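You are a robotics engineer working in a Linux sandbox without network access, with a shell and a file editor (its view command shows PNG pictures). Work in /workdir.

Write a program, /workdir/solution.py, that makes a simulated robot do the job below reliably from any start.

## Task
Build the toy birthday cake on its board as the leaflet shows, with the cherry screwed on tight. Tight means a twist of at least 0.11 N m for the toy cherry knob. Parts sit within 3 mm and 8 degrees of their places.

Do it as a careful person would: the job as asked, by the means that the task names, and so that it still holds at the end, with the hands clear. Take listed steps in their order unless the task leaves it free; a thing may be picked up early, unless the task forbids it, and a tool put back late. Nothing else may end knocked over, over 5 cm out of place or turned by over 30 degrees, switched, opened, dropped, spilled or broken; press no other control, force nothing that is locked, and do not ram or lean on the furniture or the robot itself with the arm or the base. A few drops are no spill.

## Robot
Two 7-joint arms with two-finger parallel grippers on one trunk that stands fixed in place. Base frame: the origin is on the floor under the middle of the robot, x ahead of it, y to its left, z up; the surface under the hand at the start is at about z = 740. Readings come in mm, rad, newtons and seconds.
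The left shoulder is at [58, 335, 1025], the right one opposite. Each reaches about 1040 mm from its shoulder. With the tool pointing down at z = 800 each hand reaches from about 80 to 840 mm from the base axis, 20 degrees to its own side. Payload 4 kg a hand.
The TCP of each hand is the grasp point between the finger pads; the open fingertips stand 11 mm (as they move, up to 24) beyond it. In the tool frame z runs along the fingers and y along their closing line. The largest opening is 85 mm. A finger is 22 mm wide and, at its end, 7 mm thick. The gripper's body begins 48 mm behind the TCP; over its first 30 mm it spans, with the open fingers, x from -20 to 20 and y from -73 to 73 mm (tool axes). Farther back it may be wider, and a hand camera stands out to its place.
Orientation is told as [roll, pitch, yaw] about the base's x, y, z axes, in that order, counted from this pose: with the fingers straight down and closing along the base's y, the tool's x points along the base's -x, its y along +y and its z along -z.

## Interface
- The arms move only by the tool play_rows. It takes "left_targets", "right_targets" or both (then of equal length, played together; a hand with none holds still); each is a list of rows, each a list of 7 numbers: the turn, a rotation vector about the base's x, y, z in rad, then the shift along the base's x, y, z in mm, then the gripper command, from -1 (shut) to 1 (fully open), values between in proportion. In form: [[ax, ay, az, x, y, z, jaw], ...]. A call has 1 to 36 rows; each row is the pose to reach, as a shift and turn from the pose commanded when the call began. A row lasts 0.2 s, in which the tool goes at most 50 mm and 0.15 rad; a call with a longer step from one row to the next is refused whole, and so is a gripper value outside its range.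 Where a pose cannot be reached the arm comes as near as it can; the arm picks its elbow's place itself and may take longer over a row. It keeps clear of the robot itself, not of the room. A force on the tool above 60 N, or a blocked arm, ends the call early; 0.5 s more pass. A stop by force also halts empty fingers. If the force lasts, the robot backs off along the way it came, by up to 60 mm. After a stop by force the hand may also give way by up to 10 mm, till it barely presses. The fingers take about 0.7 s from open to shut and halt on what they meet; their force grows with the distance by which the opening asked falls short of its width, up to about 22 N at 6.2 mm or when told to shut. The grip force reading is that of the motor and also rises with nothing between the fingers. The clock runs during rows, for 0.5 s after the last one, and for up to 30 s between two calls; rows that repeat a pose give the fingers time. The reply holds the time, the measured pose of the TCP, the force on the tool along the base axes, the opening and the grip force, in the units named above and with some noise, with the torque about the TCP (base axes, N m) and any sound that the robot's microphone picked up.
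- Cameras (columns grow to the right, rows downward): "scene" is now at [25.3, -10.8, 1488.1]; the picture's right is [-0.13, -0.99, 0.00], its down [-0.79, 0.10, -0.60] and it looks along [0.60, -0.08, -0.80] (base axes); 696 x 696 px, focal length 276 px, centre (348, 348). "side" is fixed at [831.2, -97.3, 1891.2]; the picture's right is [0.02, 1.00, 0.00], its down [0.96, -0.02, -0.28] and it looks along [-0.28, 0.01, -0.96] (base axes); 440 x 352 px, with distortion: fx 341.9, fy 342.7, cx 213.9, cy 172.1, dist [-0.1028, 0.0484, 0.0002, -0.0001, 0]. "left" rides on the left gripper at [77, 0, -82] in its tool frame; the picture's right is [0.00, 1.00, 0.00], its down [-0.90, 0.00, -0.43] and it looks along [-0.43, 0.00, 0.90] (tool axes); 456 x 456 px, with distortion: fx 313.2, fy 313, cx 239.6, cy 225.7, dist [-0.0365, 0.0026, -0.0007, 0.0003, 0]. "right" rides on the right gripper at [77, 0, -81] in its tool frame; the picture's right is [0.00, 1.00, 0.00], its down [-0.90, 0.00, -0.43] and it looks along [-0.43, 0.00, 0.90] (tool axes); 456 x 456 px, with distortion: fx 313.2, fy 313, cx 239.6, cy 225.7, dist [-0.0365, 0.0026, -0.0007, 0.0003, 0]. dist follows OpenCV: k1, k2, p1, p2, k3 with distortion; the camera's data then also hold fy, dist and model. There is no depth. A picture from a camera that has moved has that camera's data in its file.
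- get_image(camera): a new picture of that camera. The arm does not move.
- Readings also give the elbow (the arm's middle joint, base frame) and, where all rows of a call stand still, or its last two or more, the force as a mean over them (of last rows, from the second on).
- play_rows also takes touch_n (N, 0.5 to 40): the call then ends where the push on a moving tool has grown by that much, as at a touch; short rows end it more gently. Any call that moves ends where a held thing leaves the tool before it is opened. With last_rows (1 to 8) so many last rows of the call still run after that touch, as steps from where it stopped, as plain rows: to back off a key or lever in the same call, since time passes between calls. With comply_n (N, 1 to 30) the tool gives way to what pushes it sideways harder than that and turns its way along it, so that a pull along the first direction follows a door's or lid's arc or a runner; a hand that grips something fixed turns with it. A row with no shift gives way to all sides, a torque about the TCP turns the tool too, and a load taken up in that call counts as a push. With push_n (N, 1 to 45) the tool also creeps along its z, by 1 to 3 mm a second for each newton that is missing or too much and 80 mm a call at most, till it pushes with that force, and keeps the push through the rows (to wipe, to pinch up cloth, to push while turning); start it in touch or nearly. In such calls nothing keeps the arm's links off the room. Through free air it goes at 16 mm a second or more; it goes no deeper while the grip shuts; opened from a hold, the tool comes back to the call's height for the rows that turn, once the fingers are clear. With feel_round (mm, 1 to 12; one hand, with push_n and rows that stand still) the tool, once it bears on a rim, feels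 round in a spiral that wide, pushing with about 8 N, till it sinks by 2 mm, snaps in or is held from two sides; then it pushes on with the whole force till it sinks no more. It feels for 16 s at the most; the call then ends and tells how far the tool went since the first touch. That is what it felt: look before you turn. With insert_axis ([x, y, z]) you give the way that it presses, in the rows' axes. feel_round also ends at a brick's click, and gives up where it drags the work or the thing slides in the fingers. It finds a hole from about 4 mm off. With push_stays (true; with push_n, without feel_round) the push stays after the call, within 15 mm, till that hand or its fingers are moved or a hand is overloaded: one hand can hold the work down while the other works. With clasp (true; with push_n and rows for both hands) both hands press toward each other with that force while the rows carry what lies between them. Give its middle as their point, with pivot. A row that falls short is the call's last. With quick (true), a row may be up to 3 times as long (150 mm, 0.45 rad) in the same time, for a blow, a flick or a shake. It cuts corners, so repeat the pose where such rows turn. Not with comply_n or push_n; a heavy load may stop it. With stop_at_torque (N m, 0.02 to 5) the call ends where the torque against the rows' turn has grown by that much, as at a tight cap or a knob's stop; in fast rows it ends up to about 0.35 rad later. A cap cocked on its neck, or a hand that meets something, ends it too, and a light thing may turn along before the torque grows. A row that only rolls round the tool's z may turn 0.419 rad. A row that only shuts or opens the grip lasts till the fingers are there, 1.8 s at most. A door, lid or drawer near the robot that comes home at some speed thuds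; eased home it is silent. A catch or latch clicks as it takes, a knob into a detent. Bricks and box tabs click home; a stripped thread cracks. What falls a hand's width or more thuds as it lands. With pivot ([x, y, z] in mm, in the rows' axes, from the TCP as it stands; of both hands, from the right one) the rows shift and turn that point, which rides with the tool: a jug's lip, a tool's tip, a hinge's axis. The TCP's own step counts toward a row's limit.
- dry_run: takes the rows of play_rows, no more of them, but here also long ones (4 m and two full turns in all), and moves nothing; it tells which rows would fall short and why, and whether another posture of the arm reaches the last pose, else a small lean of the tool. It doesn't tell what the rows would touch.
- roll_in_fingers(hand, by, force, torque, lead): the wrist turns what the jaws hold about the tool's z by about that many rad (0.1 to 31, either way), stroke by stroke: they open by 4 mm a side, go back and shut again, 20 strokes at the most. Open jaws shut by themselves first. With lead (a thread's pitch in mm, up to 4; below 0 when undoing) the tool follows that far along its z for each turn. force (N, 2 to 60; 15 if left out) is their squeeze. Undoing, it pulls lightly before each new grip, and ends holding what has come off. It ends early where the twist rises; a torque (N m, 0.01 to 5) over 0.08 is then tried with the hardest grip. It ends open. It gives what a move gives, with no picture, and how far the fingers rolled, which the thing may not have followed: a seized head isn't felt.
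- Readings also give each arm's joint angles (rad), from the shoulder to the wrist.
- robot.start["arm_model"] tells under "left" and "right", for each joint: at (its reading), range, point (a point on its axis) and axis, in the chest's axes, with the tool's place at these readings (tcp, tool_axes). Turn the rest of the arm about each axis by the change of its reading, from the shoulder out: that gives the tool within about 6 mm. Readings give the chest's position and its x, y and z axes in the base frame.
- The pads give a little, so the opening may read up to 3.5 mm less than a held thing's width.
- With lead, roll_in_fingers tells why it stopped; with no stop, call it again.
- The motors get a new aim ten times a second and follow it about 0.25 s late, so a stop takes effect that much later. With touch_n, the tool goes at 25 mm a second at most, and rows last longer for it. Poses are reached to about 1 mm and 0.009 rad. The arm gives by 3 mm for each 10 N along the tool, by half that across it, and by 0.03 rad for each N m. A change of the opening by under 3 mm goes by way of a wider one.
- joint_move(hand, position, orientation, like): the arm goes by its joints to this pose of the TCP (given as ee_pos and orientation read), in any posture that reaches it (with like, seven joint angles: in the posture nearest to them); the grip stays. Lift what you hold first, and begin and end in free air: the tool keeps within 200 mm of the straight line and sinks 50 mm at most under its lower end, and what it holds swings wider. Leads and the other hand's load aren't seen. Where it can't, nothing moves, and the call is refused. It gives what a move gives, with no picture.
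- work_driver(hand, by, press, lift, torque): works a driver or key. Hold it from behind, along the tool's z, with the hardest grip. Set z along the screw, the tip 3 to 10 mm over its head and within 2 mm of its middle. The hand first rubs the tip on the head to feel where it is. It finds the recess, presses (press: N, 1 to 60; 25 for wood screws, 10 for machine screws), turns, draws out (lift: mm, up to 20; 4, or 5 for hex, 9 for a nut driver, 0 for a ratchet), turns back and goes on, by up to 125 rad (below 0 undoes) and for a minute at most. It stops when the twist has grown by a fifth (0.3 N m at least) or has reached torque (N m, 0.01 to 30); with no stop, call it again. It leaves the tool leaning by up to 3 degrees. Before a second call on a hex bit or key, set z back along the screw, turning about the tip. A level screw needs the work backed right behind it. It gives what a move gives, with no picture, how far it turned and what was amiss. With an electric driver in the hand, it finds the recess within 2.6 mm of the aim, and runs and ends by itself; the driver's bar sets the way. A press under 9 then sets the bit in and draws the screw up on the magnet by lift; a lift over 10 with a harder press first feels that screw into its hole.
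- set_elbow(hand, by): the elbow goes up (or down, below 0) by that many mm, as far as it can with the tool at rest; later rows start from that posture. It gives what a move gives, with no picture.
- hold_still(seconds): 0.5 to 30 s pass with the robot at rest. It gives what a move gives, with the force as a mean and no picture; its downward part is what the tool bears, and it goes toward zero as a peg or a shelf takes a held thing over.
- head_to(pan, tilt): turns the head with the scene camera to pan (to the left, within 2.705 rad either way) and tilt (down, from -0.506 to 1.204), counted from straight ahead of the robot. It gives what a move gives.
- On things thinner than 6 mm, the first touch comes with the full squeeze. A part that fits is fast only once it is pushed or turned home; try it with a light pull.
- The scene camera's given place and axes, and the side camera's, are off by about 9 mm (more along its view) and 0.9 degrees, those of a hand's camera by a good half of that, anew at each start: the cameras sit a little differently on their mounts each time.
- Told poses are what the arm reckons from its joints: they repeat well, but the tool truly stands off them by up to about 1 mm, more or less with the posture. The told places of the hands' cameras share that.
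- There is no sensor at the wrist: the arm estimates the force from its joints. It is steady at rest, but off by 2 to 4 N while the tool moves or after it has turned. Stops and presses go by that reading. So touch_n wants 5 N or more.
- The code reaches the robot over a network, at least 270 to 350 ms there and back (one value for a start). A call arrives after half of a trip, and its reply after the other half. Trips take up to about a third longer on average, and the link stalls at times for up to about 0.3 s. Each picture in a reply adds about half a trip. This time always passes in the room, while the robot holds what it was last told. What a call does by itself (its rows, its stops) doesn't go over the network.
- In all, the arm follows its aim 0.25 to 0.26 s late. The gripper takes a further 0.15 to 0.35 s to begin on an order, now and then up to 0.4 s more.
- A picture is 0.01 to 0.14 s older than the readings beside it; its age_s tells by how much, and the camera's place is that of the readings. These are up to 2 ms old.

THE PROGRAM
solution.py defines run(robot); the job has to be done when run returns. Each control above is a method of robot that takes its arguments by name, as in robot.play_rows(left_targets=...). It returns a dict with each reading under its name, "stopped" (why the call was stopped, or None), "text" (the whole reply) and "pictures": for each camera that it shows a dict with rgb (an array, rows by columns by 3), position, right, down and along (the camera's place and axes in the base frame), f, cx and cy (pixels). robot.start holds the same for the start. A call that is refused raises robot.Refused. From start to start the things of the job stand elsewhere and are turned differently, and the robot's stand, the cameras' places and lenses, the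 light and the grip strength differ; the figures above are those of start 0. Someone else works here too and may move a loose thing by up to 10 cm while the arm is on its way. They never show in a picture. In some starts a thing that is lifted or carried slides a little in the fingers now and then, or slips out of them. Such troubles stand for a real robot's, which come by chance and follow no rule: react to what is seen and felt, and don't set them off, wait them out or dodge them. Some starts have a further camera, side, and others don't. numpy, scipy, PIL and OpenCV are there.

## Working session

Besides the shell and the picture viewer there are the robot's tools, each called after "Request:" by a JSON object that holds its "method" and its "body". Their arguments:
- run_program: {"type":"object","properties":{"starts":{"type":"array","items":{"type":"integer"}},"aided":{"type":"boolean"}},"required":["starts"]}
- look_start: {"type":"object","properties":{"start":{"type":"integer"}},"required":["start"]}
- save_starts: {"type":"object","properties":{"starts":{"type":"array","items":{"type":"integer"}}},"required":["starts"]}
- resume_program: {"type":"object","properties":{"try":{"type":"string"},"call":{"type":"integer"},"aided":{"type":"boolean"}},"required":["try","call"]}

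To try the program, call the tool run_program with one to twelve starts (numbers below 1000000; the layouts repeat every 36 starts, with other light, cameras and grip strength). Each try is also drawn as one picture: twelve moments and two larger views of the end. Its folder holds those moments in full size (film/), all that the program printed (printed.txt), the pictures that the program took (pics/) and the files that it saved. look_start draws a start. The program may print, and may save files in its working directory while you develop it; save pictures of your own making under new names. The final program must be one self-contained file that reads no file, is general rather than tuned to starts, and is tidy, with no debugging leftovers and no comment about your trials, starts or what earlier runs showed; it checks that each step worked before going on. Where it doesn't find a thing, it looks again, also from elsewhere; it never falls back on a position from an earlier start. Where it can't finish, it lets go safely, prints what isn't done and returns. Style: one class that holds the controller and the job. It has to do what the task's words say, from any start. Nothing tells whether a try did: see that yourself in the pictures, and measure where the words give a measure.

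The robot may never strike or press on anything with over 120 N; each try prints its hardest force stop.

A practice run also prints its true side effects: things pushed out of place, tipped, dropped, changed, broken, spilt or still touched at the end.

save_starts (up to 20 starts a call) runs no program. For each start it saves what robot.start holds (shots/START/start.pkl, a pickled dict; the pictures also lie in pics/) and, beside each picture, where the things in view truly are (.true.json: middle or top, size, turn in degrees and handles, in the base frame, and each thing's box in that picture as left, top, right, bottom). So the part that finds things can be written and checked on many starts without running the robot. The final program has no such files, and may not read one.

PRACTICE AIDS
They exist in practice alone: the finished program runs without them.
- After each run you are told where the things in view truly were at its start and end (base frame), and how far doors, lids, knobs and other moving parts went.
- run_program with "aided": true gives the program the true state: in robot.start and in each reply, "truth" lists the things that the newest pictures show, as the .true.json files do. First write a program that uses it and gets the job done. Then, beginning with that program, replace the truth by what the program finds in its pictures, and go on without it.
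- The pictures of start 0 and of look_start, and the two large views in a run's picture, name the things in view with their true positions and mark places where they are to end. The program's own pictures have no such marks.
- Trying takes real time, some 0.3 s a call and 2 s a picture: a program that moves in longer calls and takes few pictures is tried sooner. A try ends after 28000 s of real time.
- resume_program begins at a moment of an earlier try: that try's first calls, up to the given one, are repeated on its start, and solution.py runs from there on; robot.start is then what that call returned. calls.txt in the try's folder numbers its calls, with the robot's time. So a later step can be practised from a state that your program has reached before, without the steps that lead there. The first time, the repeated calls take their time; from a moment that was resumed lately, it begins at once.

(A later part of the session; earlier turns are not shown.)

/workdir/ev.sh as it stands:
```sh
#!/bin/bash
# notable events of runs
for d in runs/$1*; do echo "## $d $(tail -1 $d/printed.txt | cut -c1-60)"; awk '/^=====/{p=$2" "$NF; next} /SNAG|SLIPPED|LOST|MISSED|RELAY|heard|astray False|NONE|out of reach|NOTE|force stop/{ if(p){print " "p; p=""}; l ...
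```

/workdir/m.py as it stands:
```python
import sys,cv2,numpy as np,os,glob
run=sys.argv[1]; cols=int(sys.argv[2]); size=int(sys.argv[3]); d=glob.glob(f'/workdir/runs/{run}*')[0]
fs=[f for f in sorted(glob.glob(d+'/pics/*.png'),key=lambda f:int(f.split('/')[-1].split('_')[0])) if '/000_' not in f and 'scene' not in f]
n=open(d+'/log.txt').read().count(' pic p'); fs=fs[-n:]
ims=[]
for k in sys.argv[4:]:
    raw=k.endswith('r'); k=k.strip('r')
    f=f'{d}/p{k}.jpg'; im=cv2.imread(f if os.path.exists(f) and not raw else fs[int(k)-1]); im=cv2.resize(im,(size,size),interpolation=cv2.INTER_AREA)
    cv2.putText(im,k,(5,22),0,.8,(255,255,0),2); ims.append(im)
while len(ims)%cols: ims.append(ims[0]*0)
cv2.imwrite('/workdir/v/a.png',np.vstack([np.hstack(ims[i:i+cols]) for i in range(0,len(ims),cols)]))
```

Request:
{"method": "resume_program", "body": {"try": "021_start16", "call": 396}}

```text
start 16: the program ran to its end; ended at 1390 s after 163 calls; force stops 0; side effects: none; picture: runs/022_start16/film.png
truly, at the start (base frame, mm): chocolate toy slice middle [393.0, -4.0, 758.0], turned 12.0 degrees; pink toy slice middle [520.0, -248.0, 758.0], turned 9.0 degrees; chocolate toy slice middle [384.0, 135.0, 758.0], turned 40.0 degrees; pink toy slice middle [626.0, -225.0, 758.0], turned -178.0 degrees; chocolate toy slice middle [637.0, 201.0, 758.0], turned -90.0 degrees; pink toy slice middle [482.0, 218.0, 758.0], turned 15.0 degrees; six-sided toy cake core middle [468.0, -502.0, 793.0], turned 134.0 degrees; toy sponge disc middle [654.0, -369.0, 747.0], turned -114.0 degrees; toy jam disc middle [948.0, -254.0, 744.0], turned 80.0 degrees; toy cream disc middle [552.0, -401.0, 744.0], turned 19.0 degrees; toy sponge disc middle [698.0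, -244.0, 747.0], turned 176.0 degrees; toy icing disc middle [590.0, -526.0, 746.0], turned -107.0 degrees; toy berry middle [680.0, 362.0, 761.0], turned 38.0 degrees; toy candle middle [725.0, 285.0, 783.0], turned -90.0 degrees; toy berry middle [554.0, 388.0, 761.0], turned 152.0 degrees; toy candle middle [725.0, 205.0, 783.0], turned -90.0 degrees
truly, at the end (base frame, mm): chocolate toy slice middle [664.0, -25.0, 788.0], turned 28.0 degrees; pink toy slice middle [576.0, -76.0, 788.0], turned -153.0 degrees; chocolate toy slice middle [575.0, -24.0, 788.0], turned 147.0 degrees; pink toy slice middle [664.0, -76.0, 788.0], turned -33.0 degrees; chocolate toy slice middle [620.0, -101.0, 788.0], turned -93.0 degrees; pink toy slice middle [620.0, 1.0, 788.0], turned 87.0 degrees; six-sided toy cake core middle [620.0, -50.0, 823.0], turned -150.0 degrees; toy sponge disc middle [620.0, -51.0, 813.0], turned -64.0 degrees; toy jam disc middle [619.0, -50.0, 824.0], turned 62.0 degrees; toy cream disc middle [620.0, -50.0, 833.0], turned 62.0 degrees; toy sponge disc middle [619.0, -50.0, 845.0], turned -156.0 degrees; toy icing disc middle [619.0, -50.0, 858.0], turned -56.0 degrees; toy berry middle [620.0, -103.0, 813.0], turned -13.0 degrees; toy candle middle [621.0, 3.0, 829.0], turned -121.0 degrees; toy berry middle [574.0, -23.0, 813.0], turned 91.0 degrees; toy candle middle [574.0, -76.0, 829.0], turned -96.0 degrees
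The cake is built and the cherry is tight.
```

```bash
cd /workdir; ./ev.sh 022; grep -E "pressed|  left|seated" runs/022_start16/log.txt | cut -c1-80; grep -B1 pressed runs/022_start16/log.txt | cut -c1-140
```

```text
## runs/022_start16 The cake is built and the cherry is tight.
 berry 1036.3
  pressed -3.9 NOTE
  LOST berry [574.6 -24.  791.5]
  NOTE board 0.70 [620.4 -50.3 739.5] 29.4 0.70 [620.5 -50.3 739.6] 29.2
  found berry NONE
  NOTE review p3 0.79 [556.2 -14.7 810.8] lean 75 | 75
  plan 13.9 (direct 46.3) ('left', 0) -90 [556.2 -14.7 810.8] pick 3.3 ('RELAY', array([380. , -70. , 754.7]), 100)
  hold p9 0.56 [-0.3 -0.1 -0. ] 0.0 0.84 [-0.2 -0.  -2.8] 21.1 SLIPPED
  SNAG 13.8 14.0 13.4 13.8 13.9 14.2 6.2
  pressed 0.1 
  pressed -3.9 NOTE
  left 13.8 SNAG [0.5 0. ]
  left 14.0 SNAG [1.8 0. ]
  left 13.4 SNAG [-0.8  0. ]
  left 13.8 SNAG [0.5 1.3]
  left 13.9 SNAG [ 0.5 -1.3]
  left 14.2 SNAG [3.3 0. ]
  left 6.2 SNAG [-2.3  0. ]
  seated p11 sup 0.67 bel 0.67 seen 1.00 [-0.2  0.1  0. ] lean 0.0 | sup 0.97 be
  pressed 0.1 
  left 1.0  [0.5 0. ]
  seated p14 sup 0.86 bel 0.86 seen 1.00 [0.2 0.7 0. ] lean 0.0 | sup 0.85 bel 0
  pressed -0.2 
  left 0.5  [0.5 0. ]
  seated p17 sup 0.90 bel 0.90 seen 0.84 [0.3 0.5 0. ] lean 0.0 | sup 0.89 bel 0
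  left 1.0  [0.5 0. ]
  seated p20 sup 0.94 bel 0.94 seen 0.84 [ 0.3 -0.1 -0. ] lean 0.0 | sup 0.95 be
  left 0.6  [0.5 0. ]
  seated p23 sup 0.83 bel 0.83 seen 0.84 [0.3 0.1 0. ] lean 0.0 | sup 0.87 bel 0
      . 1034.9 l 13 [669.2 -18.2 852.9] e [ 0.3 -0.4  4.1] F [-2.   0.6  5. ] Tz 0.06 gap 0.0 f 13.8 7
  pressed 0.1 
--
      . 1045.8 l 13 [569.8 -19.1 852.9] e [0.3 0.1 0.1] F [ 0.6 -0.5  0.2] Tz 0.1 gap 0.0 f 19.7 7
  pressed -3.9 NOTE
--
      . 1206.1 r 12 [570.2 -19.1 853. ] e [0.1 0.3 4.1] F [ 1.5 -0.3  5. ] Tz -0.05 gap 0.0 f 14.0 7
  pressed 0.1 
--
      . 1269.0 r 12 [ 616.6 -108.9  853. ] e [ 0.5 -0.2  3.8] F [0.6 0.8 4.8] Tz 0.14 gap 0.0 f 13.8 7
  pressed -0.2 
```

Request:
{"method": "run_program", "body": {"starts": [17,18,19,20,21,23,24,25,26,27,28,29]}}

```text
start 17: the program ran to its end; ended at 1254 s after 474 calls; force stops 0; side effects: none; picture: runs/023_start17/film.png
truly, at the start (base frame, mm): chocolate toy slice middle [326.0, 1.0, 758.0], turned -113.0 degrees; pink toy slice middle [423.0, -246.0, 758.0], turned -11.0 degrees; chocolate toy slice middle [621.0, 275.0, 758.0], turned -150.0 degrees; pink toy slice middle [638.0, -251.0, 758.0], turned -21.0 degrees; chocolate toy slice middle [616.0, 167.0, 758.0], turned 89.0 degrees; pink toy slice middle [518.0, 292.0, 758.0], turned 123.0 degrees; six-sided toy cake core middle [425.0, -362.0, 793.0], turned -174.0 degrees; toy sponge disc middle [533.0, -368.0, 747.0], turned -67.0 degrees; toy jam disc middle [894.0, -436.0, 744.0], turned 165.0 degrees; toy cream disc middle [741.0, -506.0, 744.0], turned -153.0 degrees; toy sponge disc middle [447.0, -125.0, 747.0], turned 75.0 degrees; toy icing disc middle [495.0, -471.0, 746.0], turned 7.0 degrees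; toy berry middle [517.0, 137.0, 761.0], turned -144.0 degrees; toy candle middle [713.0, 283.0, 783.0], turned -94.0 degrees; toy berry middle [409.0, 74.0, 761.0], turned 97.0 degrees; toy candle middle [707.0, 203.0, 783.0], turned -94.0 degrees
truly, at the end (base frame, mm): chocolate toy slice middle [664.0, -25.0, 788.0], turned 27.0 degrees; pink toy slice middle [620.0, 1.0, 788.0], turned 87.0 degrees; chocolate toy slice middle [620.0, -101.0, 788.0], turned -93.0 degrees; pink toy slice middle [664.0, -75.0, 788.0], turned -32.0 degrees; chocolate toy slice middle [576.0, -24.0, 788.0], turned 147.0 degrees; pink toy slice middle [576.0, -76.0, 788.0], turned -153.0 degrees; six-sided toy cake core middle [620.0, -50.0, 823.0], turned -151.0 degrees; toy sponge disc middle [620.0, -50.0, 813.0], turned -5.0 degrees; toy jam disc middle [620.0, -50.0, 824.0], turned -133.0 degrees; toy cream disc middle [620.0, -50.0, 833.0], turned -107.0 degrees; toy sponge disc middle [620.0, -50.0, 845.0], turned 77.0 degrees; toy icing disc middle [620.0, -50.0, 858.0], turned 55.0 degrees; toy berry middle [621.0, -103.0, 813.0], turned -173.0 degrees; toy candle middle [665.0, -76.0, 829.0], turned -125.0 degrees; toy berry middle [666.0, -24.0, 813.0], turned 81.0 degrees; toy candle middle [620.0, 3.0, 829.0], turned -108.0 degrees
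The cake is built and the cherry is tight.

start 18: the program ran to its end; ended at 1461 s after 665 calls; force stops 0; side effects: none; picture: runs/023_start18/film.png
truly, at the start (base frame, mm): chocolate toy slice middle [408.0, -15.0, 758.0], turned 108.0 degrees; pink toy slice middle [510.0, -374.0, 758.0], turned 88.0 degrees; chocolate toy slice middle [816.0, 273.0, 758.0], turned -93.0 degrees; pink toy slice middle [613.0, -287.0, 758.0], turned -170.0 degrees; chocolate toy slice middle [514.0, 75.0, 758.0], turned 104.0 degrees; pink toy slice middle [524.0, 242.0, 758.0], turned 27.0 degrees; six-sided toy cake core middle [602.0, -572.0, 793.0], turned -20.0 degrees; toy sponge disc middle [725.0, -559.0, 747.0], turned 122.0 degrees; toy jam disc middle [409.0, -390.0, 744.0], turned 17.0 degrees; toy cream disc middle [714.0, -403.0, 744.0], turned -173.0 degrees; toy sponge disc middle [777.0, -267.0, 747.0], turned 15.0 degrees; toy icing disc middle [626.0, -468.0, 746.0], turned 145.0 degrees; toy berry middle [678.0, 125.0, 761.0], turned 134.0 degrees; toy candle middle [725.0, 235.0, 783.0], turned -90.0 degrees; toy berry middle [660.0, 314.0, 761.0], turned -64.0 degrees; toy candle middle [725.0, 155.0, 783.0], turned -90.0 degrees
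truly, at the end (base frame, mm): chocolate toy slice middle [664.0, -74.0, 788.0], turned 28.0 degrees; pink toy slice middle [620.0, -48.0, 788.0], turned 88.0 degrees; chocolate toy slice middle [576.0, -74.0, 788.0], turned 146.0 degrees; pink toy slice middle [664.0, -125.0, 788.0], turned -30.0 degrees; chocolate toy slice middle [620.0, -151.0, 788.0], turned -91.0 degrees; pink toy slice middle [575.0, -125.0, 788.0], turned -151.0 degrees; six-sided toy cake core middle [620.0, -100.0, 823.0], turned 27.0 degrees; toy sponge disc middle [620.0, -100.0, 813.0], turned 151.0 degrees; toy jam disc middle [620.0, -100.0, 824.0], turned 47.0 degrees; toy cream disc middle [620.0, -100.0, 833.0], turned -143.0 degrees; toy sponge disc middle [620.0, -100.0, 845.0], turned 44.0 degrees; toy icing disc middle [620.0, -100.0, 858.0], turned -171.0 degrees; toy berry middle [678.0, 125.0, 761.0], turned 134.0 degrees; toy candle middle [725.0, 235.0, 783.0], turned -90.0 degrees; toy berry middle [660.0, 314.0, 761.0], turned -64.0 degrees; toy candle middle [725.0, 155.0, 783.0], turned -90.0 degrees
Stopped: a cherry was not found
Not done: cherry, berry, berry, berry, candle, candle, candle

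start 19: the program ran to its end; ended at 1241 s after 466 calls; force stops 0; side effects: none; picture: runs/023_start19/film.png
truly, at the start (base frame, mm): chocolate toy slice middle [530.0, 129.0, 758.0], turned -92.0 degrees; pink toy slice middle [380.0, -74.0, 758.0], turned -171.0 degrees; chocolate toy slice middle [585.0, 339.0, 758.0], turned 4.0 degrees; pink toy slice middle [515.0, -228.0, 758.0], turned -112.0 degrees; chocolate toy slice middle [351.0, 252.0, 758.0], turned -25.0 degrees; pink toy slice middle [349.0, 58.0, 758.0], turned 25.0 degrees; six-sided toy cake core middle [569.0, -550.0, 793.0], turned 93.0 degrees; toy sponge disc middle [649.0, -244.0, 747.0], turned 101.0 degrees; toy jam disc middle [588.0, -336.0, 744.0], turned -76.0 degrees; toy cream disc middle [734.0, -331.0, 744.0], turned -117.0 degrees; toy sponge disc middle [730.0, -530.0, 747.0], turned -123.0 degrees; toy icing disc middle [847.0, -392.0, 746.0], turned -32.0 degrees; toy berry middle [701.0, 395.0, 761.0], turned 174.0 degrees; toy candle middle [709.0, 290.0, 783.0], turned -86.0 degrees; toy berry middle [440.0, 163.0, 761.0], turned 3.0 degrees; toy candle middle [715.0, 210.0, 783.0], turned -86.0 degrees
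truly, at the end (base frame, mm): chocolate toy slice middle [620.0, -101.0, 788.0], turned -93.0 degrees; pink toy slice middle [575.0, -75.0, 788.0], turned -154.0 degrees; chocolate toy slice middle [664.0, -24.0, 788.0], turned 27.0 degrees; pink toy slice middle [620.0, 2.0, 788.0], turned 87.0 degrees; chocolate toy slice middle [575.0, -24.0, 788.0], turned 147.0 degrees; pink toy slice middle [664.0, -75.0, 788.0], turned -33.0 degrees; six-sided toy cake core middle [620.0, -49.0, 823.0], turned 148.0 degrees; toy sponge disc middle [620.0, -49.0, 845.0], turned 118.0 degrees; toy jam disc middle [620.0, -49.0, 824.0], turned -45.0 degrees; toy cream disc middle [620.0, -49.0, 833.0], turned -87.0 degrees; toy sponge disc middle [621.0, -49.0, 813.0], turned -62.0 degrees; toy icing disc middle [620.0, -49.0, 858.0], turned 0.0 degrees; toy berry middle [666.0, -23.0, 813.0], turned 143.0 degrees; toy candle middle [573.0, -76.0, 829.0], turned -116.0 degrees; toy berry middle [620.0, -103.0, 813.0], turned -26.0 degrees; toy candle middle [665.0, -76.0, 829.0], turned -115.0 degrees
The cake is built and the cherry is tight.

start 20: the program did not end by itself; ended at 91 s after 39 calls; force stops 0; side effects: none; picture: runs/023_start20/film.png
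truly, at the start (base frame, mm): chocolate toy slice middle [548.0, 163.0, 758.0], turned 101.0 degrees; pink toy slice middle [609.0, -191.0, 758.0], turned 0.0 degrees; chocolate toy slice middle [529.0, 398.0, 758.0], turned -76.0 degrees; pink toy slice middle [440.0, -41.0, 758.0], turned 7.0 degrees; chocolate toy slice middle [429.0, 69.0, 758.0], turned -113.0 degrees; pink toy slice middle [560.0, 289.0, 758.0], turned -83.0 degrees; six-sided toy cake core middle [584.0, -422.0, 793.0], turned -9.0 degrees; toy sponge disc middle [566.0, -298.0, 747.0], turned -35.0 degrees; toy jam disc middle [766.0, -231.0, 744.0], turned -127.0 degrees; toy cream disc middle [678.0, -406.0, 744.0], turned -89.0 degrees; toy sponge disc middle [660.0, -282.0, 747.0], turned 177.0 degrees; toy icing disc middle [795.0, -369.0, 746.0], turned 69.0 degrees; toy berry middle [446.0, 226.0, 761.0], turned 94.0 degrees; toy candle middle [764.0, 357.0, 783.0], turned -88.0 degrees; toy berry middle [945.0, 237.0, 761.0], turned 6.0 degrees; toy candle middle [767.0, 277.0, 783.0], turned -88.0 degrees
truly, at the end (base frame, mm): chocolate toy slice middle [548.0, 163.0, 758.0], turned 101.0 degrees; pink toy slice middle [609.0, -191.0, 758.0], turned 0.0 degrees; chocolate toy slice middle [529.0, 398.0, 758.0], turned -76.0 degrees; pink toy slice middle [440.0, -41.0, 758.0], turned 7.0 degrees; chocolate toy slice middle [429.0, 69.0, 758.0], turned -113.0 degrees; pink toy slice middle [560.0, 289.0, 758.0], turned -83.0 degrees; six-sided toy cake core middle [584.0, -422.0, 793.0], turned -9.0 degrees; toy sponge disc middle [566.0, -298.0, 747.0], turned -35.0 degrees; toy jam disc middle [766.0, -231.0, 744.0], turned -127.0 degrees; toy cream disc middle [678.0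, -406.0, 744.0], turned -89.0 degrees; toy sponge disc middle [660.0, -282.0, 747.0], turned 177.0 degrees; toy icing disc middle [795.0, -369.0, 746.0], turned 69.0 degrees; toy berry middle [446.0, 226.0, 761.0], turned 94.0 degrees; toy candle middle [764.0, 357.0, 783.0], turned -88.0 degrees; toy berry middle [945.0, 237.0, 761.0], turned 6.0 degrees; toy candle middle [767.0, 277.0, 783.0], turned -88.0 degrees

start 21: the program ran to its end; ended at 1242 s after 459 calls; force stops 0; side effects: none; picture: runs/023_start21/film.png
truly, at the start (base frame, mm): chocolate toy slice middle [631.0, 367.0, 758.0], turned -102.0 degrees; pink toy slice middle [409.0, -321.0, 758.0], turned -111.0 degrees; chocolate toy slice middle [410.0, 63.0, 758.0], turned 31.0 degrees; pink toy slice middle [427.0, -68.0, 758.0], turned 159.0 degrees; chocolate toy slice middle [604.0, 165.0, 758.0], turned 6.0 degrees; pink toy slice middle [437.0, 180.0, 758.0], turned -28.0 degrees; six-sided toy cake core middle [525.0, -446.0, 793.0], turned -78.0 degrees; toy sponge disc middle [660.0, -440.0, 747.0], turned 43.0 degrees; toy jam disc middle [682.0, -331.0, 744.0], turned 70.0 degrees; toy cream disc middle [554.0, -295.0, 744.0], turned 138.0 degrees; toy sponge disc middle [385.0, -159.0, 747.0], turned 89.0 degrees; toy icing disc middle [743.0, -218.0, 746.0], turned 84.0 degrees; toy berry middle [837.0, 198.0, 761.0], turned -32.0 degrees; toy candle middle [725.0, 285.0, 783.0], turned -90.0 degrees; toy berry middle [549.0, 239.0, 761.0], turned 51.0 degrees; toy candle middle [725.0, 205.0, 783.0], turned -90.0 degrees
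truly, at the end (base frame, mm): chocolate toy slice middle [664.0, -24.0, 788.0], turned 28.0 degrees; pink toy slice middle [664.0, -75.0, 788.0], turned -31.0 degrees; chocolate toy slice middle [620.0, -100.0, 788.0], turned -92.0 degrees; pink toy slice middle [575.0, -75.0, 788.0], turned -153.0 degrees; chocolate toy slice middle [575.0, -24.0, 788.0], turned 147.0 degrees; pink toy slice middle [620.0, 2.0, 788.0], turned 87.0 degrees; six-sided toy cake core middle [620.0, -49.0, 823.0], turned -30.0 degrees; toy sponge disc middle [620.0, -49.0, 845.0], turned 85.0 degrees; toy jam disc middle [620.0, -49.0, 824.0], turned 96.0 degrees; toy cream disc middle [620.0, -49.0, 833.0], turned 171.0 degrees; toy sponge disc middle [620.0, -49.0, 813.0], turned 139.0 degrees; toy icing disc middle [620.0, -49.0, 858.0], turned 104.0 degrees; toy berry middle [666.0, -23.0, 813.0], turned -107.0 degrees; toy candle middle [620.0, 4.0, 829.0], turned -136.0 degrees; toy berry middle [573.0, -23.0, 813.0], turned 28.0 degrees; toy candle middle [665.0, -75.0, 829.0], turned -143.0 degrees
The cake is built and the cherry is tight.

start 23: the program ran to its end; ended at 1257 s after 490 calls; force stops 0; side effects: none; picture: runs/023_start23/film.png
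truly, at the start (base frame, mm): chocolate toy slice middle [467.0, -108.0, 758.0], turned 66.0 degrees; pink toy slice middle [681.0, -231.0, 758.0], turned -23.0 degrees; chocolate toy slice middle [422.0, 72.0, 758.0], turned 32.0 degrees; pink toy slice middle [536.0, -309.0, 758.0], turned 45.0 degrees; chocolate toy slice middle [561.0, 146.0, 758.0], turned 101.0 degrees; pink toy slice middle [633.0, 246.0, 758.0], turned -1.0 degrees; six-sided toy cake core middle [385.0, -308.0, 793.0], turned 14.0 degrees; toy sponge disc middle [741.0, -491.0, 747.0], turned 67.0 degrees; toy jam disc middle [757.0, -404.0, 744.0], turned -104.0 degrees; toy cream disc middle [901.0, -361.0, 744.0], turned -151.0 degrees; toy sponge disc middle [780.0, -269.0, 747.0], turned -85.0 degrees; toy icing disc middle [574.0, -503.0, 746.0], turned 114.0 degrees; toy berry middle [517.0, 208.0, 761.0], turned 16.0 degrees; toy candle middle [771.0, 318.0, 783.0], turned -85.0 degrees; toy berry middle [883.0, 356.0, 761.0], turned 85.0 degrees; toy candle middle [778.0, 238.0, 783.0], turned -85.0 degrees
truly, at the end (base frame, mm): chocolate toy slice middle [713.0, -26.0, 788.0], turned 27.0 degrees; pink toy slice middle [623.0, -76.0, 788.0], turned -153.0 degrees; chocolate toy slice middle [668.0, -103.0, 788.0], turned -92.0 degrees; pink toy slice middle [669.0, 0.0, 788.0], turned 86.0 degrees; chocolate toy slice middle [624.0, -25.0, 788.0], turned 146.0 degrees; pink toy slice middle [712.0, -77.0, 788.0], turned -32.0 degrees; six-sided toy cake core middle [668.0, -51.0, 823.0], turned 29.0 degrees; toy sponge disc middle [668.0, -51.0, 813.0], turned 108.0 degrees; toy jam disc middle [668.0, -51.0, 824.0], turned -69.0 degrees; toy cream disc middle [668.0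, -51.0, 833.0], turned -108.0 degrees; toy sponge disc middle [668.0, -51.0, 845.0], turned -57.0 degrees; toy icing disc middle [668.0, -51.0, 858.0], turned 164.0 degrees; toy berry middle [668.0, -105.0, 813.0], turned -6.0 degrees; toy candle middle [714.0, -78.0, 829.0], turned -114.0 degrees; toy berry middle [623.0, -25.0, 813.0], turned 55.0 degrees; toy candle middle [621.0, -77.0, 829.0], turned -71.0 degrees
The cake is built and the cherry is tight.

start 24: the program ran to its end; ended at 1211 s after 465 calls; force stops 0; side effects: none; picture: runs/023_start24/film.png
truly, at the start (base frame, mm): chocolate toy slice middle [631.0, 382.0, 758.0], turned 15.0 degrees; pink toy slice middle [409.0, 30.0, 758.0], turned -17.0 degrees; chocolate toy slice middle [493.0, 141.0, 758.0], turned 173.0 degrees; pink toy slice middle [660.0, -428.0, 758.0], turned -56.0 degrees; chocolate toy slice middle [591.0, 190.0, 758.0], turned 9.0 degrees; pink toy slice middle [445.0, 287.0, 758.0], turned -98.0 degrees; six-sided toy cake core middle [559.0, -531.0, 793.0], turned 14.0 degrees; toy sponge disc middle [450.0, -145.0, 747.0], turned -146.0 degrees; toy jam disc middle [480.0, -423.0, 744.0], turned -33.0 degrees; toy cream disc middle [537.0, -268.0, 744.0], turned -172.0 degrees; toy sponge disc middle [755.0, -295.0, 747.0], turned -103.0 degrees; toy icing disc middle [635.0, -235.0, 746.0], turned -73.0 degrees; toy berry middle [618.0, 308.0, 761.0], turned 8.0 degrees; toy candle middle [738.0, 296.0, 783.0], turned -80.0 degrees; toy berry middle [665.0, 154.0, 761.0], turned -171.0 degrees; toy candle middle [752.0, 217.0, 783.0], turned -80.0 degrees
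truly, at the end (base frame, mm): chocolate toy slice middle [575.0, -24.0, 788.0], turned 147.0 degrees; pink toy slice middle [620.0, 2.0, 788.0], turned 88.0 degrees; chocolate toy slice middle [664.0, -24.0, 788.0], turned 28.0 degrees; pink toy slice middle [576.0, -76.0, 788.0], turned -153.0 degrees; chocolate toy slice middle [620.0, -100.0, 788.0], turned -93.0 degrees; pink toy slice middle [664.0, -76.0, 788.0], turned -32.0 degrees; six-sided toy cake core middle [620.0, -50.0, 823.0], turned 90.0 degrees; toy sponge disc middle [619.0, -50.0, 845.0], turned -142.0 degrees; toy jam disc middle [619.0, -50.0, 824.0], turned 12.0 degrees; toy cream disc middle [620.0, -50.0, 833.0], turned -146.0 degrees; toy sponge disc middle [620.0, -50.0, 813.0], turned -54.0 degrees; toy icing disc middle [619.0, -50.0, 858.0], turned -54.0 degrees; toy berry middle [620.0, -102.0, 813.0], turned -22.0 degrees; toy candle middle [666.0, -77.0, 829.0], turned -109.0 degrees; toy berry middle [574.0, -23.0, 813.0], turned 173.0 degrees; toy candle middle [574.0, -77.0, 829.0], turned -96.0 degrees
The cake is built and the cherry is tight.

start 25: the program ran to its end; ended at 1216 s after 466 calls; force stops 0; side effects: none; picture: runs/023_start25/film.png
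truly, at the start (base frame, mm): chocolate toy slice middle [606.0, 274.0, 758.0], turned 107.0 degrees; pink toy slice middle [630.0, -238.0, 758.0], turned 39.0 degrees; chocolate toy slice middle [368.0, -10.0, 758.0], turned 162.0 degrees; pink toy slice middle [546.0, -352.0, 758.0], turned 169.0 degrees; chocolate toy slice middle [569.0, 122.0, 758.0], turned 89.0 degrees; pink toy slice middle [464.0, 101.0, 758.0], turned -179.0 degrees; six-sided toy cake core middle [426.0, -138.0, 793.0], turned 7.0 degrees; toy sponge disc middle [478.0, -493.0, 747.0], turned 135.0 degrees; toy jam disc middle [447.0, -344.0, 744.0], turned -98.0 degrees; toy cream disc middle [663.0, -351.0, 744.0], turned -66.0 degrees; toy sponge disc middle [757.0, -351.0, 747.0], turned 52.0 degrees; toy icing disc middle [684.0, -504.0, 746.0], turned 90.0 degrees; toy berry middle [835.0, 346.0, 761.0], turned -99.0 degrees; toy candle middle [725.0, 285.0, 783.0], turned -90.0 degrees; toy berry middle [663.0, 116.0, 761.0], turned -77.0 degrees; toy candle middle [725.0, 205.0, 783.0], turned -90.0 degrees
truly, at the end (base frame, mm): chocolate toy slice middle [664.0, -24.0, 788.0], turned 27.0 degrees; pink toy slice middle [664.0, -75.0, 788.0], turned -33.0 degrees; chocolate toy slice middle [575.0, -24.0, 788.0], turned 147.0 degrees; pink toy slice middle [576.0, -75.0, 788.0], turned -154.0 degrees; chocolate toy slice middle [620.0, -101.0, 788.0], turned -93.0 degrees; pink toy slice middle [620.0, 2.0, 788.0], turned 87.0 degrees; six-sided toy cake core middle [620.0, -49.0, 823.0], turned 30.0 degrees; toy sponge disc middle [620.0, -49.0, 845.0], turned -175.0 degrees; toy jam disc middle [620.0, -49.0, 824.0], turned -61.0 degrees; toy cream disc middle [620.0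, -49.0, 833.0], turned -30.0 degrees; toy sponge disc middle [619.0, -49.0, 813.0], turned 102.0 degrees; toy icing disc middle [620.0, -49.0, 858.0], turned 141.0 degrees; toy berry middle [666.0, -22.0, 813.0], turned 165.0 degrees; toy candle middle [620.0, 4.0, 829.0], turned -120.0 degrees; toy berry middle [620.0, -103.0, 813.0], turned -60.0 degrees; toy candle middle [666.0, -75.0, 829.0], turned -120.0 degrees
The cake is built and the cherry is tight.

start 26: the program ran to its end; ended at 1492 s after 578 calls; force stops 0; side effects: none; picture: runs/023_start26/film.png
truly, at the start (base frame, mm): chocolate toy slice middle [449.0, 276.0, 758.0], turned -154.0 degrees; pink toy slice middle [719.0, -231.0, 758.0], turned 177.0 degrees; chocolate toy slice middle [503.0, 132.0, 758.0], turned -179.0 degrees; pink toy slice middle [667.0, -563.0, 758.0], turned 158.0 degrees; chocolate toy slice middle [465.0, 6.0, 758.0], turned -109.0 degrees; pink toy slice middle [612.0, 149.0, 758.0], turned 134.0 degrees; six-sided toy cake core middle [544.0, -367.0, 793.0], turned 179.0 degrees; toy sponge disc middle [455.0, -350.0, 747.0], turned 129.0 degrees; toy jam disc middle [686.0, -415.0, 744.0], turned -86.0 degrees; toy cream disc middle [788.0, -373.0, 744.0], turned 148.0 degrees; toy sponge disc middle [945.0, -375.0, 747.0], turned -118.0 degrees; toy icing disc middle [627.0, -274.0, 746.0], turned 18.0 degrees; toy berry middle [564.0, 318.0, 761.0], turned -132.0 degrees; toy candle middle [775.0, 285.0, 783.0], turned -90.0 degrees; toy berry middle [911.0, 219.0, 761.0], turned -82.0 degrees; toy candle middle [775.0, 205.0, 783.0], turned -90.0 degrees
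truly, at the end (base frame, mm): chocolate toy slice middle [626.0, -24.0, 788.0], turned 147.0 degrees; pink toy slice middle [626.0, -76.0, 788.0], turned -154.0 degrees; chocolate toy slice middle [670.0, -101.0, 788.0], turned -92.0 degrees; pink toy slice middle [715.0, -76.0, 788.0], turned -32.0 degrees; chocolate toy slice middle [714.0, -24.0, 788.0], turned 28.0 degrees; pink toy slice middle [670.0, 1.0, 788.0], turned 87.0 degrees; six-sided toy cake core middle [670.0, -50.0, 823.0], turned -150.0 degrees; toy sponge disc middle [670.0, -49.0, 845.0], turned 163.0 degrees; toy jam disc middle [670.0, -50.0, 824.0], turned -52.0 degrees; toy cream disc middle [670.0, -50.0, 833.0], turned -179.0 degrees; toy sponge disc middle [670.0, -50.0, 813.0], turned -44.0 degrees; toy icing disc middle [670.0, -49.0, 858.0], turned 37.0 degrees; toy berry middle [716.0, -23.0, 813.0], turned -163.0 degrees; toy candle middle [623.0, -76.0, 829.0], turned -98.0 degrees; toy berry middle [670.0, -102.0, 813.0], turned -166.0 degrees; toy candle middle [716.0, -77.0, 829.0], turned -105.0 degrees
The cake is built and the cherry is tight.

start 27: the program ran to its end; ended at 1371 s after 516 calls; force stops 0; side effects: none; picture: runs/023_start27/film.png
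truly, at the start (base frame, mm): chocolate toy slice middle [609.0, 368.0, 758.0], turned 39.0 degrees; pink toy slice middle [334.0, -187.0, 758.0], turned 170.0 degrees; chocolate toy slice middle [578.0, 131.0, 758.0], turned 149.0 degrees; pink toy slice middle [602.0, -569.0, 758.0], turned -110.0 degrees; chocolate toy slice middle [441.0, 30.0, 758.0], turned -166.0 degrees; pink toy slice middle [338.0, 158.0, 758.0], turned -129.0 degrees; six-sided toy cake core middle [567.0, -314.0, 793.0], turned 3.0 degrees; toy sponge disc middle [670.0, -329.0, 747.0], turned 98.0 degrees; toy jam disc middle [663.0, -446.0, 744.0], turned -104.0 degrees; toy cream disc middle [441.0, -131.0, 744.0], turned 34.0 degrees; toy sponge disc middle [750.0, -361.0, 747.0], turned 98.0 degrees; toy icing disc middle [736.0, -538.0, 746.0], turned -77.0 degrees; toy berry middle [777.0, 204.0, 761.0], turned -148.0 degrees; toy candle middle [698.0, 261.0, 783.0], turned -87.0 degrees; toy berry middle [763.0, -134.0, 761.0], turned 171.0 degrees; toy candle middle [703.0, 181.0, 783.0], turned -87.0 degrees
truly, at the end (base frame, mm): chocolate toy slice middle [664.0, -75.0, 788.0], turned 28.0 degrees; pink toy slice middle [620.0, -50.0, 788.0], turned 87.0 degrees; chocolate toy slice middle [575.0, -74.0, 788.0], turned 147.0 degrees; pink toy slice middle [576.0, -125.0, 788.0], turned -153.0 degrees; chocolate toy slice middle [620.0, -152.0, 788.0], turned -93.0 degrees; pink toy slice middle [664.0, -126.0, 788.0], turned -33.0 degrees; six-sided toy cake core middle [620.0, -100.0, 823.0], turned 28.0 degrees; toy sponge disc middle [620.0, -100.0, 813.0], turned 136.0 degrees; toy jam disc middle [621.0, -100.0, 824.0], turned -71.0 degrees; toy cream disc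 middle [621.0, -100.0, 833.0], turned 30.0 degrees; toy sponge disc middle [620.0, -100.0, 845.0], turned 125.0 degrees; toy icing disc middle [620.0, -100.0, 858.0], turned -27.0 degrees; toy berry middle [574.0, -74.0, 813.0], turned -177.0 degrees; toy candle middle [665.0, -127.0, 829.0], turned -5.0 degrees; toy berry middle [620.0, -154.0, 813.0], turned -104.0 degrees; toy candle middle [620.0, -48.0, 829.0], turned -103.0 degrees
The cake is built and the cherry is tight.

start 28: the program did not end by itself; ended at 100 s after 42 calls; force stops 0; side effects: none; picture: runs/023_start28/film.png
truly, at the start (base frame, mm): chocolate toy slice middle [387.0, 308.0, 758.0], turned 164.0 degrees; pink toy slice middle [528.0, -133.0, 758.0], turned 56.0 degrees; chocolate toy slice middle [640.0, 528.0, 758.0], turned -71.0 degrees; pink toy slice middle [705.0, -336.0, 758.0], turned -48.0 degrees; chocolate toy slice middle [609.0, 341.0, 758.0], turned 69.0 degrees; pink toy slice middle [513.0, 418.0, 758.0], turned -8.0 degrees; six-sided toy cake core middle [333.0, -137.0, 793.0], turned 29.0 degrees; toy sponge disc middle [715.0, -47.0, 747.0], turned -105.0 degrees; toy jam disc middle [548.0, -341.0, 744.0], turned 82.0 degrees; toy cream disc middle [805.0, -33.0, 744.0], turned 96.0 degrees; toy sponge disc middle [540.0, -11.0, 747.0], turned -177.0 degrees; toy icing disc middle [707.0, -147.0, 746.0], turned 57.0 degrees; toy berry middle [761.0, 311.0, 761.0], turned -142.0 degrees; toy candle middle [725.0, 485.0, 783.0], turned -90.0 degrees; toy berry middle [383.0, 384.0, 761.0], turned 70.0 degrees; toy candle middle [725.0, 405.0, 783.0], turned -90.0 degrees
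truly, at the end (base frame, mm): chocolate toy slice middle [387.0, 308.0, 758.0], turned 164.0 degrees; pink toy slice middle [528.0, -133.0, 758.0], turned 56.0 degrees; chocolate toy slice middle [640.0, 528.0, 758.0], turned -71.0 degrees; pink toy slice middle [705.0, -336.0, 758.0], turned -48.0 degrees; chocolate toy slice middle [609.0, 341.0, 758.0], turned 69.0 degrees; pink toy slice middle [513.0, 418.0, 758.0], turned -8.0 degrees; six-sided toy cake core middle [333.0, -137.0, 793.0], turned 29.0 degrees; toy sponge disc middle [715.0, -47.0, 747.0], turned -105.0 degrees; toy jam disc middle [548.0, -341.0, 744.0], turned 82.0 degrees; toy cream disc middle [805.0, -33.0, 744.0], turned 96.0 degrees; toy sponge disc middle [540.0, -11.0, 747.0], turned -177.0 degrees; toy icing disc middle [707.0, -147.0, 746.0], turned 57.0 degrees; toy berry middle [761.0, 311.0, 761.0], turned -142.0 degrees; toy candle middle [725.0, 485.0, 783.0], turned -90.0 degrees; toy berry middle [383.0, 384.0, 761.0], turned 70.0 degrees; toy candle middle [725.0, 405.0, 783.0], turned -90.0 degrees

start 29: the program did not end by itself; ended at 96 s after 39 calls; force stops 0; side effects: none; picture: runs/023_start29/film.png
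truly, at the start (base frame, mm): chocolate toy slice middle [352.0, 179.0, 758.0], turned 175.0 degrees; pink toy slice middle [369.0, -194.0, 758.0], turned -126.0 degrees; chocolate toy slice middle [825.0, 142.0, 758.0], turned -138.0 degrees; pink toy slice middle [491.0, -327.0, 758.0], turned -113.0 degrees; chocolate toy slice middle [533.0, 51.0, 758.0], turned -6.0 degrees; pink toy slice middle [636.0, 239.0, 758.0], turned -78.0 degrees; six-sided toy cake core middle [570.0, -431.0, 793.0], turned 47.0 degrees; toy sponge disc middle [717.0, -481.0, 747.0], turned 77.0 degrees; toy jam disc middle [595.0, -639.0, 744.0], turned -75.0 degrees; toy cream disc middle [834.0, -490.0, 744.0], turned -121.0 degrees; toy sponge disc middle [608.0, -528.0, 747.0], turned -68.0 degrees; toy icing disc middle [697.0, -317.0, 746.0], turned 114.0 degrees; toy berry middle [661.0, 58.0, 761.0], turned -147.0 degrees; toy candle middle [719.0, 182.0, 783.0], turned -87.0 degrees; toy berry middle [441.0, -4.0, 761.0], turned -151.0 degrees; toy candle middle [722.0, 102.0, 783.0], turned -87.0 degrees
truly, at the end (base frame, mm): chocolate toy slice middle [352.0, 179.0, 758.0], turned 175.0 degrees; pink toy slice middle [369.0, -194.0, 758.0], turned -126.0 degrees; chocolate toy slice middle [825.0, 142.0, 758.0], turned -138.0 degrees; pink toy slice middle [491.0, -327.0, 758.0], turned -113.0 degrees; chocolate toy slice middle [533.0, 51.0, 758.0], turned -6.0 degrees; pink toy slice middle [636.0, 239.0, 758.0], turned -78.0 degrees; six-sided toy cake core middle [570.0, -431.0, 793.0], turned 47.0 degrees; toy sponge disc middle [717.0, -481.0, 747.0], turned 77.0 degrees; toy jam disc middle [595.0, -639.0, 744.0], turned -75.0 degrees; toy cream disc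 middle [834.0, -490.0, 744.0], turned -121.0 degrees; toy sponge disc middle [608.0, -528.0, 747.0], turned -68.0 degrees; toy icing disc middle [697.0, -317.0, 746.0], turned 114.0 degrees; toy berry middle [661.0, 58.0, 761.0], turned -147.0 degrees; toy candle middle [719.0, 182.0, 783.0], turned -87.0 degrees; toy berry middle [441.0, -4.0, 761.0], turned -151.0 degrees; toy candle middle [722.0, 102.0, 783.0], turned -87.0 degrees
```

```bash
cd /workdir; ./ev.sh 023 | grep -v SLIPPED | awk '/^ [a-z]+ [0-9.]+$/{p=$0; next} {if(p&&!/^##/)print p; p=""; print}'
```

```text
## runs/023_start17 The cake is built and the cherry is tight.
 chocolate 127.9
  LOST chocolate slice [326.8  -0.3 740.9]
  NOTE review p18 0.00 [666.5 -24.  770.9] lean 0 | 0.83 [354.  -90.5 776.8] lean 179 | 0
 cherry 659.0
  plan 6.4 (direct inf) ('right', 0) -15 [ 815.7 -353.4  740.9] pick 0.2 ('RELAY', array([420. , 170. , 740.9]), 0)
## runs/023_start18 Not done: cherry, berry, berry, berry, candle, candle, candl
  found cherry NONE
 chocolate 175.7
  LOST chocolate slice [813.7 272.3 740.2]
  found cherry NONE
  NOTE review p21 0.00 [574.  -74.3 770.2] lean 0 | 0.52 [816.7 274.  740.2] lean 0 | 0
  found cherry NONE
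  found cherry NONE
  NOTE review p29 0.00 [574.  -74.3 770.2] lean 0 | 0.52 [816.5 274.2 776.2] lean 180 | 0
  found cherry NONE
  found cherry NONE
  NOTE review p37 0.00 [574.  -74.3 770.2] lean 0 | 0.39 [ 861.8 -657.4  766.6] lean 89 | 90
  found chocolate slice NONE
  found cherry NONE
  NOTE review p40 0.12 [573.9 -74.2 770.2] lean 0 | False
  NOTE board 0.69 [ 621.1 -100.3  740.2] 31.1 0.69 [ 621.2 -100.4  740.1] 31.4
  SNAG 10.4
 chocolate 520.1
  SNAG 8.7
 pink 606.1
  SNAG 26.1 23.1 23.0 23.9 24.5 24.7 21.7 22.1 20.0 18.6 17.6
  NOTE board 0.64 [621.1 -99.8 740.1] 31.7 0.64 [621.1 -99.8 740.1] 31.7
  NOTE board 0.60 [621.3 -99.9 740.1] 31.6 0.60 [621.3 -99.9 740. ] 31.6
  SNAG 31.3 23.1 22.6 21.0 19.4 19.5 18.9 18.7 17.0 16.7 13.7
  NOTE board 0.73 [ 620.6 -100.   740. ] 30.0 0.35 [ 624.8 -101.9  740.1] 32.0
 pink 952.4
  SNAG 9.7 11.9
 core 1004.0
  SNAG 33.4 34.3
 sponge 1171.3
  LOST sponge disc [ 777.6 -267.4  790.6]
  astray False [-0.31, 0.06, -0.17, 0.42, -0.35, -0.64, 2.05]
  found cherry NONE
  NOTE review p88 0.24 [ 619.9 -101.   838. ] lean 0 | 0.79 [ 779.7 -288.8  740.2] lean 0 | 0
 cherry 1282.4
  found cherry NONE
  found cherry NONE
  found cherry NONE
  NOTE review p107 0.16 [ 619.7 -100.8  870.8] lean 0 | False
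  found cherry NONE
  found cherry NONE
  found cherry NONE
  NOTE review p120 0.16 [ 619.8 -100.7  870.8] lean 0 | False
## runs/023_start19 The cake is built and the cherry is tight.
 pink 315.8
  SNAG 9.7
 berry 989.3
  SNAG 12.1 12.1 13.1 12.9 12.4
 berry 1057.2
  SNAG 11.2 14.0
## runs/023_start20 
## runs/023_start21 The cake is built and the cherry is tight.
 cherry 630.8
  plan 6.2 (direct inf) ('right', 0) -7 [ 794.1 -333.8  739.9] pick 0.1 ('RELAY', array([450. ,  60. , 739.9]), 0)
## runs/023_start23 The cake is built and the cherry is tight.
 pink 323.5
  SNAG 10.2 4.9 4.5 5.0 5.4
  LOST pink slice [715.2 -76.4 769.7]
  NOTE review p35 0.82 [713.7 -78.2 769.7] lean 0 | 0
 berry 924.6
  plan 14.1 (direct 37.0) ('left', 0) 0 [709.5 401.2 739.7] pick 0.0 ('RELAY', array([470. ,  10. , 739.7]), 0)
 candle 1160.1
  SNAG 12.2 12.0 11.0 14.1
## runs/023_start24 The cake is built and the cherry is tight.
 chocolate 123.4
  LOST chocolate slice [492.5 141.4 740. ]
  NOTE review p18 0.09 [665.8 -23.3 770.1] lean 0 | 0.77 [526.4 199.3 776.1] lean 179 | 0
  plan 9.3 (direct 38.2) ('left', 2) 0 [526.4 199.3 740.1] pick 1.5 ('RELAY', array([380. , -70. , 740.1]), 0)
 candle 1121.0
  SNAG 11.7 14.2
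## runs/023_start25 The cake is built and the cherry is tight.
 pink 337.3
  SNAG 10.4 10.6
 jam 463.2
  MISSED
  LOST jam disc [ 447.2 -343.   739.9]
  NOTE review p43 0.19 [620.3 -48.2 820.1] lean 0 | 0.81 [ 506.  -330.2  740. ] lean 0 | 0
## runs/023_start26 The cake is built and the cherry is tight.
 sponge 425.8
  LOST sponge disc [ 945.  -373.9  790.6]
  astray False [-0.18, 0.19, -0.17, 0.34, 0.04, -1.15, 1.07]
  NOTE review p39 0.00 [670.2 -49.8 805.9] lean 0 | 0.96 [ 949.2 -367.1  739.9] lean 0 | 0
 berry 955.7
  plan 14.7 (direct 37.2) ('left', 0) 0 [563.3 317.4 739.9] pick 0.0 ('RELAY', array([490. ,  60. , 739.9]), 0)
 berry 1054.0
  SNAG 10.7
 berry 1103.2
  plan 14.5 (direct 39.8) ('left', 0) -38 [911.5 220.6 739.9] pick 1.2 ('RELAY', array([470. , -80. , 739.9]), 0)
  LOST berry [470.6 -80.  739.9]
  NOTE review p72 0.07 [ 670.3 -102.7  791.9] lean 0 | 0.69 [472.8 -74.9 755.3] lean 102 | 0.74 [471.9 -73.8 759.3] lean 110 | 110
  plan 10.6 (direct 45.1) ('right', 0) -105 [471.9 -73.8 759.3] pick 0.1 ('RELAY', array([420. ,   0. , 754.9]), 100)
  SNAG 13.5 13.8 13.3 13.8 13.6 14.3 10.5
  NOTE board 0.70 [670.4 -49.8 739.8] 29.7 0.70 [670.4 -49.8 739.7] 29.6
  SNAG 13.2 13.8 13.1 13.4 13.3 13.7 4.8
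## runs/023_start27 The cake is built and the cherry is tight.
 chocolate 126.5
  SNAG 5.6
  LOST chocolate slice [664.8 -75.  770.3]
  found chocolate slice NONE
  NOTE review p20 0.62 [664.9 -74.  770.3] lean 0 | 0.69 [664.8 -73.2 762.4] lean 1 | 1
 chocolate 270.7
  LOST chocolate slice [573.9 -73.4 770.3]
  found chocolate slice NONE
  NOTE review p29 0.67 [573.8 -74.4 770.3] lean 0 | 0.67 [574.1 -74.1 767.5] lean 0 | 0
 cherry 744.4
  plan 6.4 (direct inf) ('right', 0) 15 [ 315.6 -376.4  740.3] pick 0.2 ('RELAY', array([390. ,  90. , 740.3]), 0)
 berry 1051.1
  SNAG 14.1 14.0
 candle 1226.8
  SNAG 12.4 14.2
## runs/023_start28 
## runs/023_start29 
```

```bash
cd /workdir; for s in 20 28 29; do echo "#### $s"; ls runs/023_start$s; tail -c 600 runs/023_start$s/printed.txt; tail -3 runs/023_start$s/log.txt | cut -c1-200; tail -3 runs/023_start$s/calls.txt | cut -c1-200; ls -l --time-style=full-iso runs/023_start$s/log.txt runs/023_start$s/film.png; done; free -m; cat /sys/fs/cgroup/memory.max /sys/fs/cgroup/memory.events /sys/fs/cgroup/memory.peak 2>/dev/null; dmesg 2>/dev/null | tail -5; df -h /workdir | tail -1
```

```text
#### 20
calls.txt
film
film.png
log.txt
pics
printed.txt
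solution.py
      . 88.9 r 19 [667.4 -79.3 916.4] e [ 0.2 -0.2  0.1] F [-0.4  0.3 10.2] Tz -0.11 gap 85.1 f 0.1
      . 90.5 r 4 [667.4 -79.3 916.4] e [-0.5  0.6 -0.2] F [ 0.5 -0.3  8.6] Tz -0.09 gap 85.1 f 0.0
      pic p11 right 85.1
37 88.9 s play_rows
38 90.5 s play_rows
39 90.9 s get_image
-rw-r--r-- 1 agent agent 1079167 1970-01-01 00:00:00.000000000 +0000 runs/023_start20/film.png
-rw-r--r-- 1 agent agent    2850 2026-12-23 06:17:47.502281575 +0000 runs/023_start20/log.txt
#### 28
calls.txt
film
film.png
log.txt
pics
printed.txt
solution.py
      . 97.7 r 19 [633.4  71.3 915.9] e [0.2 0.6 0.3] F [0.3 1.  3.4] Tz 0.27 gap 85.3 f 0.0
      . 99.3 r 4 [633.4  71.3 915.9] e [-0.2 -0.4  0. ] F [1.8 0.7 1.6] Tz 0.2 gap 85.3 f 0.0
      pic p11 right 85.3
40 97.7 s play_rows
41 99.3 s play_rows
42 99.7 s get_image
-rw-r--r-- 1 agent agent 1091192 1970-01-01 00:00:00.000000000 +0000 runs/023_start28/film.png
-rw-r--r-- 1 agent agent    3142 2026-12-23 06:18:42.654283591 +0000 runs/023_start28/log.txt
#### 29
calls.txt
film
film.png
log.txt
pics
printed.txt
solution.py
      . 93.7 r 19 [ 604.2 -226.5  916.3] e [-0.4  0.1  0.5] F [ 1.8 -0.6  1.5] Tz 0.41 gap 85.3 f 0.0
      . 95.3 r 4 [ 604.2 -226.5  916.3] e [-0.1 -0.2  0.2] F [ 1.5 -1.   1.8] Tz 0.51 gap 85.3 f 0.0
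      pic p11 right 85.3
37 93.7 s play_rows
38 95.3 s play_rows
39 95.8 s get_image
-rw-r--r-- 1 agent agent 1048052 1970-01-01 00:00:00.000000000 +0000 runs/023_start29/film.png
-rw-r--r-- 1 agent agent    2867 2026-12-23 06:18:41.542283550 +0000 runs/023_start29/log.txt
               total        used        free      shared  buff/cache   available
Mem:            3984         340        3601          13         268        3644
Swap:              0           0           0
/dev/vda        252G  3.0G   79G   4% /
```

```bash
cd /workdir; grep -E "calibrated|found" runs/023_start18/log.txt | head -22 | cut -c1-120; python3 m.py 023_start18 4 400 2 4 6 7 10 12 13 14 15 16 20 21
```

```text
calibrated left 0.6303131525218486 [ 620.5 -101.7  739.7] 31.712118530281558 [ -1.    1.6 -16. ]
calibrated right 0.6852218268162308 [ 620.  -100.8  740.2] 30.136590989298764 [-3.2  6.1  2.7]
  found chocolate slice 0.54 3 [410.6 -16.8 740.2] 0
  found chocolate slice 0.46 4 [813.7 272.3 740.2] 0
  found chocolate slice 0.48 8 [513.5  74.8 740.1] 0
  found pink slice 0.71 6 [ 510.5 -373.5  740.3] 0
  found pink slice 0.55 4 [525.5 236.4 740.3] 0
  found pink slice 0.53 10 [ 611.3 -287.4  740.3] 0
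  found core 0.65 3 [ 602.4 -571.9  740.2] 0
  found sponge disc 0.69 3 [ 725.4 -560.3  740.2] 0
  found jam disc 0.83 2 [ 409.4 -390.7  740.2] 0
  found cream disc 0.49 6 [ 714.  -402.5  740.3] 0
  found sponge disc 0.52 8 [ 777.2 -267.4  740.3] 0
  found icing disc 0.55 4 [ 625.4 -468.1  740.2] 0
  found cherry NONE
  found berry 0.51 5 [772.6 151.4 740.2] 0
  found berry 0.55 4 [ 412.9 -108.8  740.2] 0
  found berry 0.37 7 [676.8 128.1 740.2] 0
  found candle 0.49 5 [723.5 233.5 746.5] 0
  found candle 0.52 7 [724.2 154.5 746.4] 0
  found candle 0.45 7 [724.3  74.8 746.3] 0
  found chocolate slice 0.48 3 [816.7 274.  740.2] 0
```

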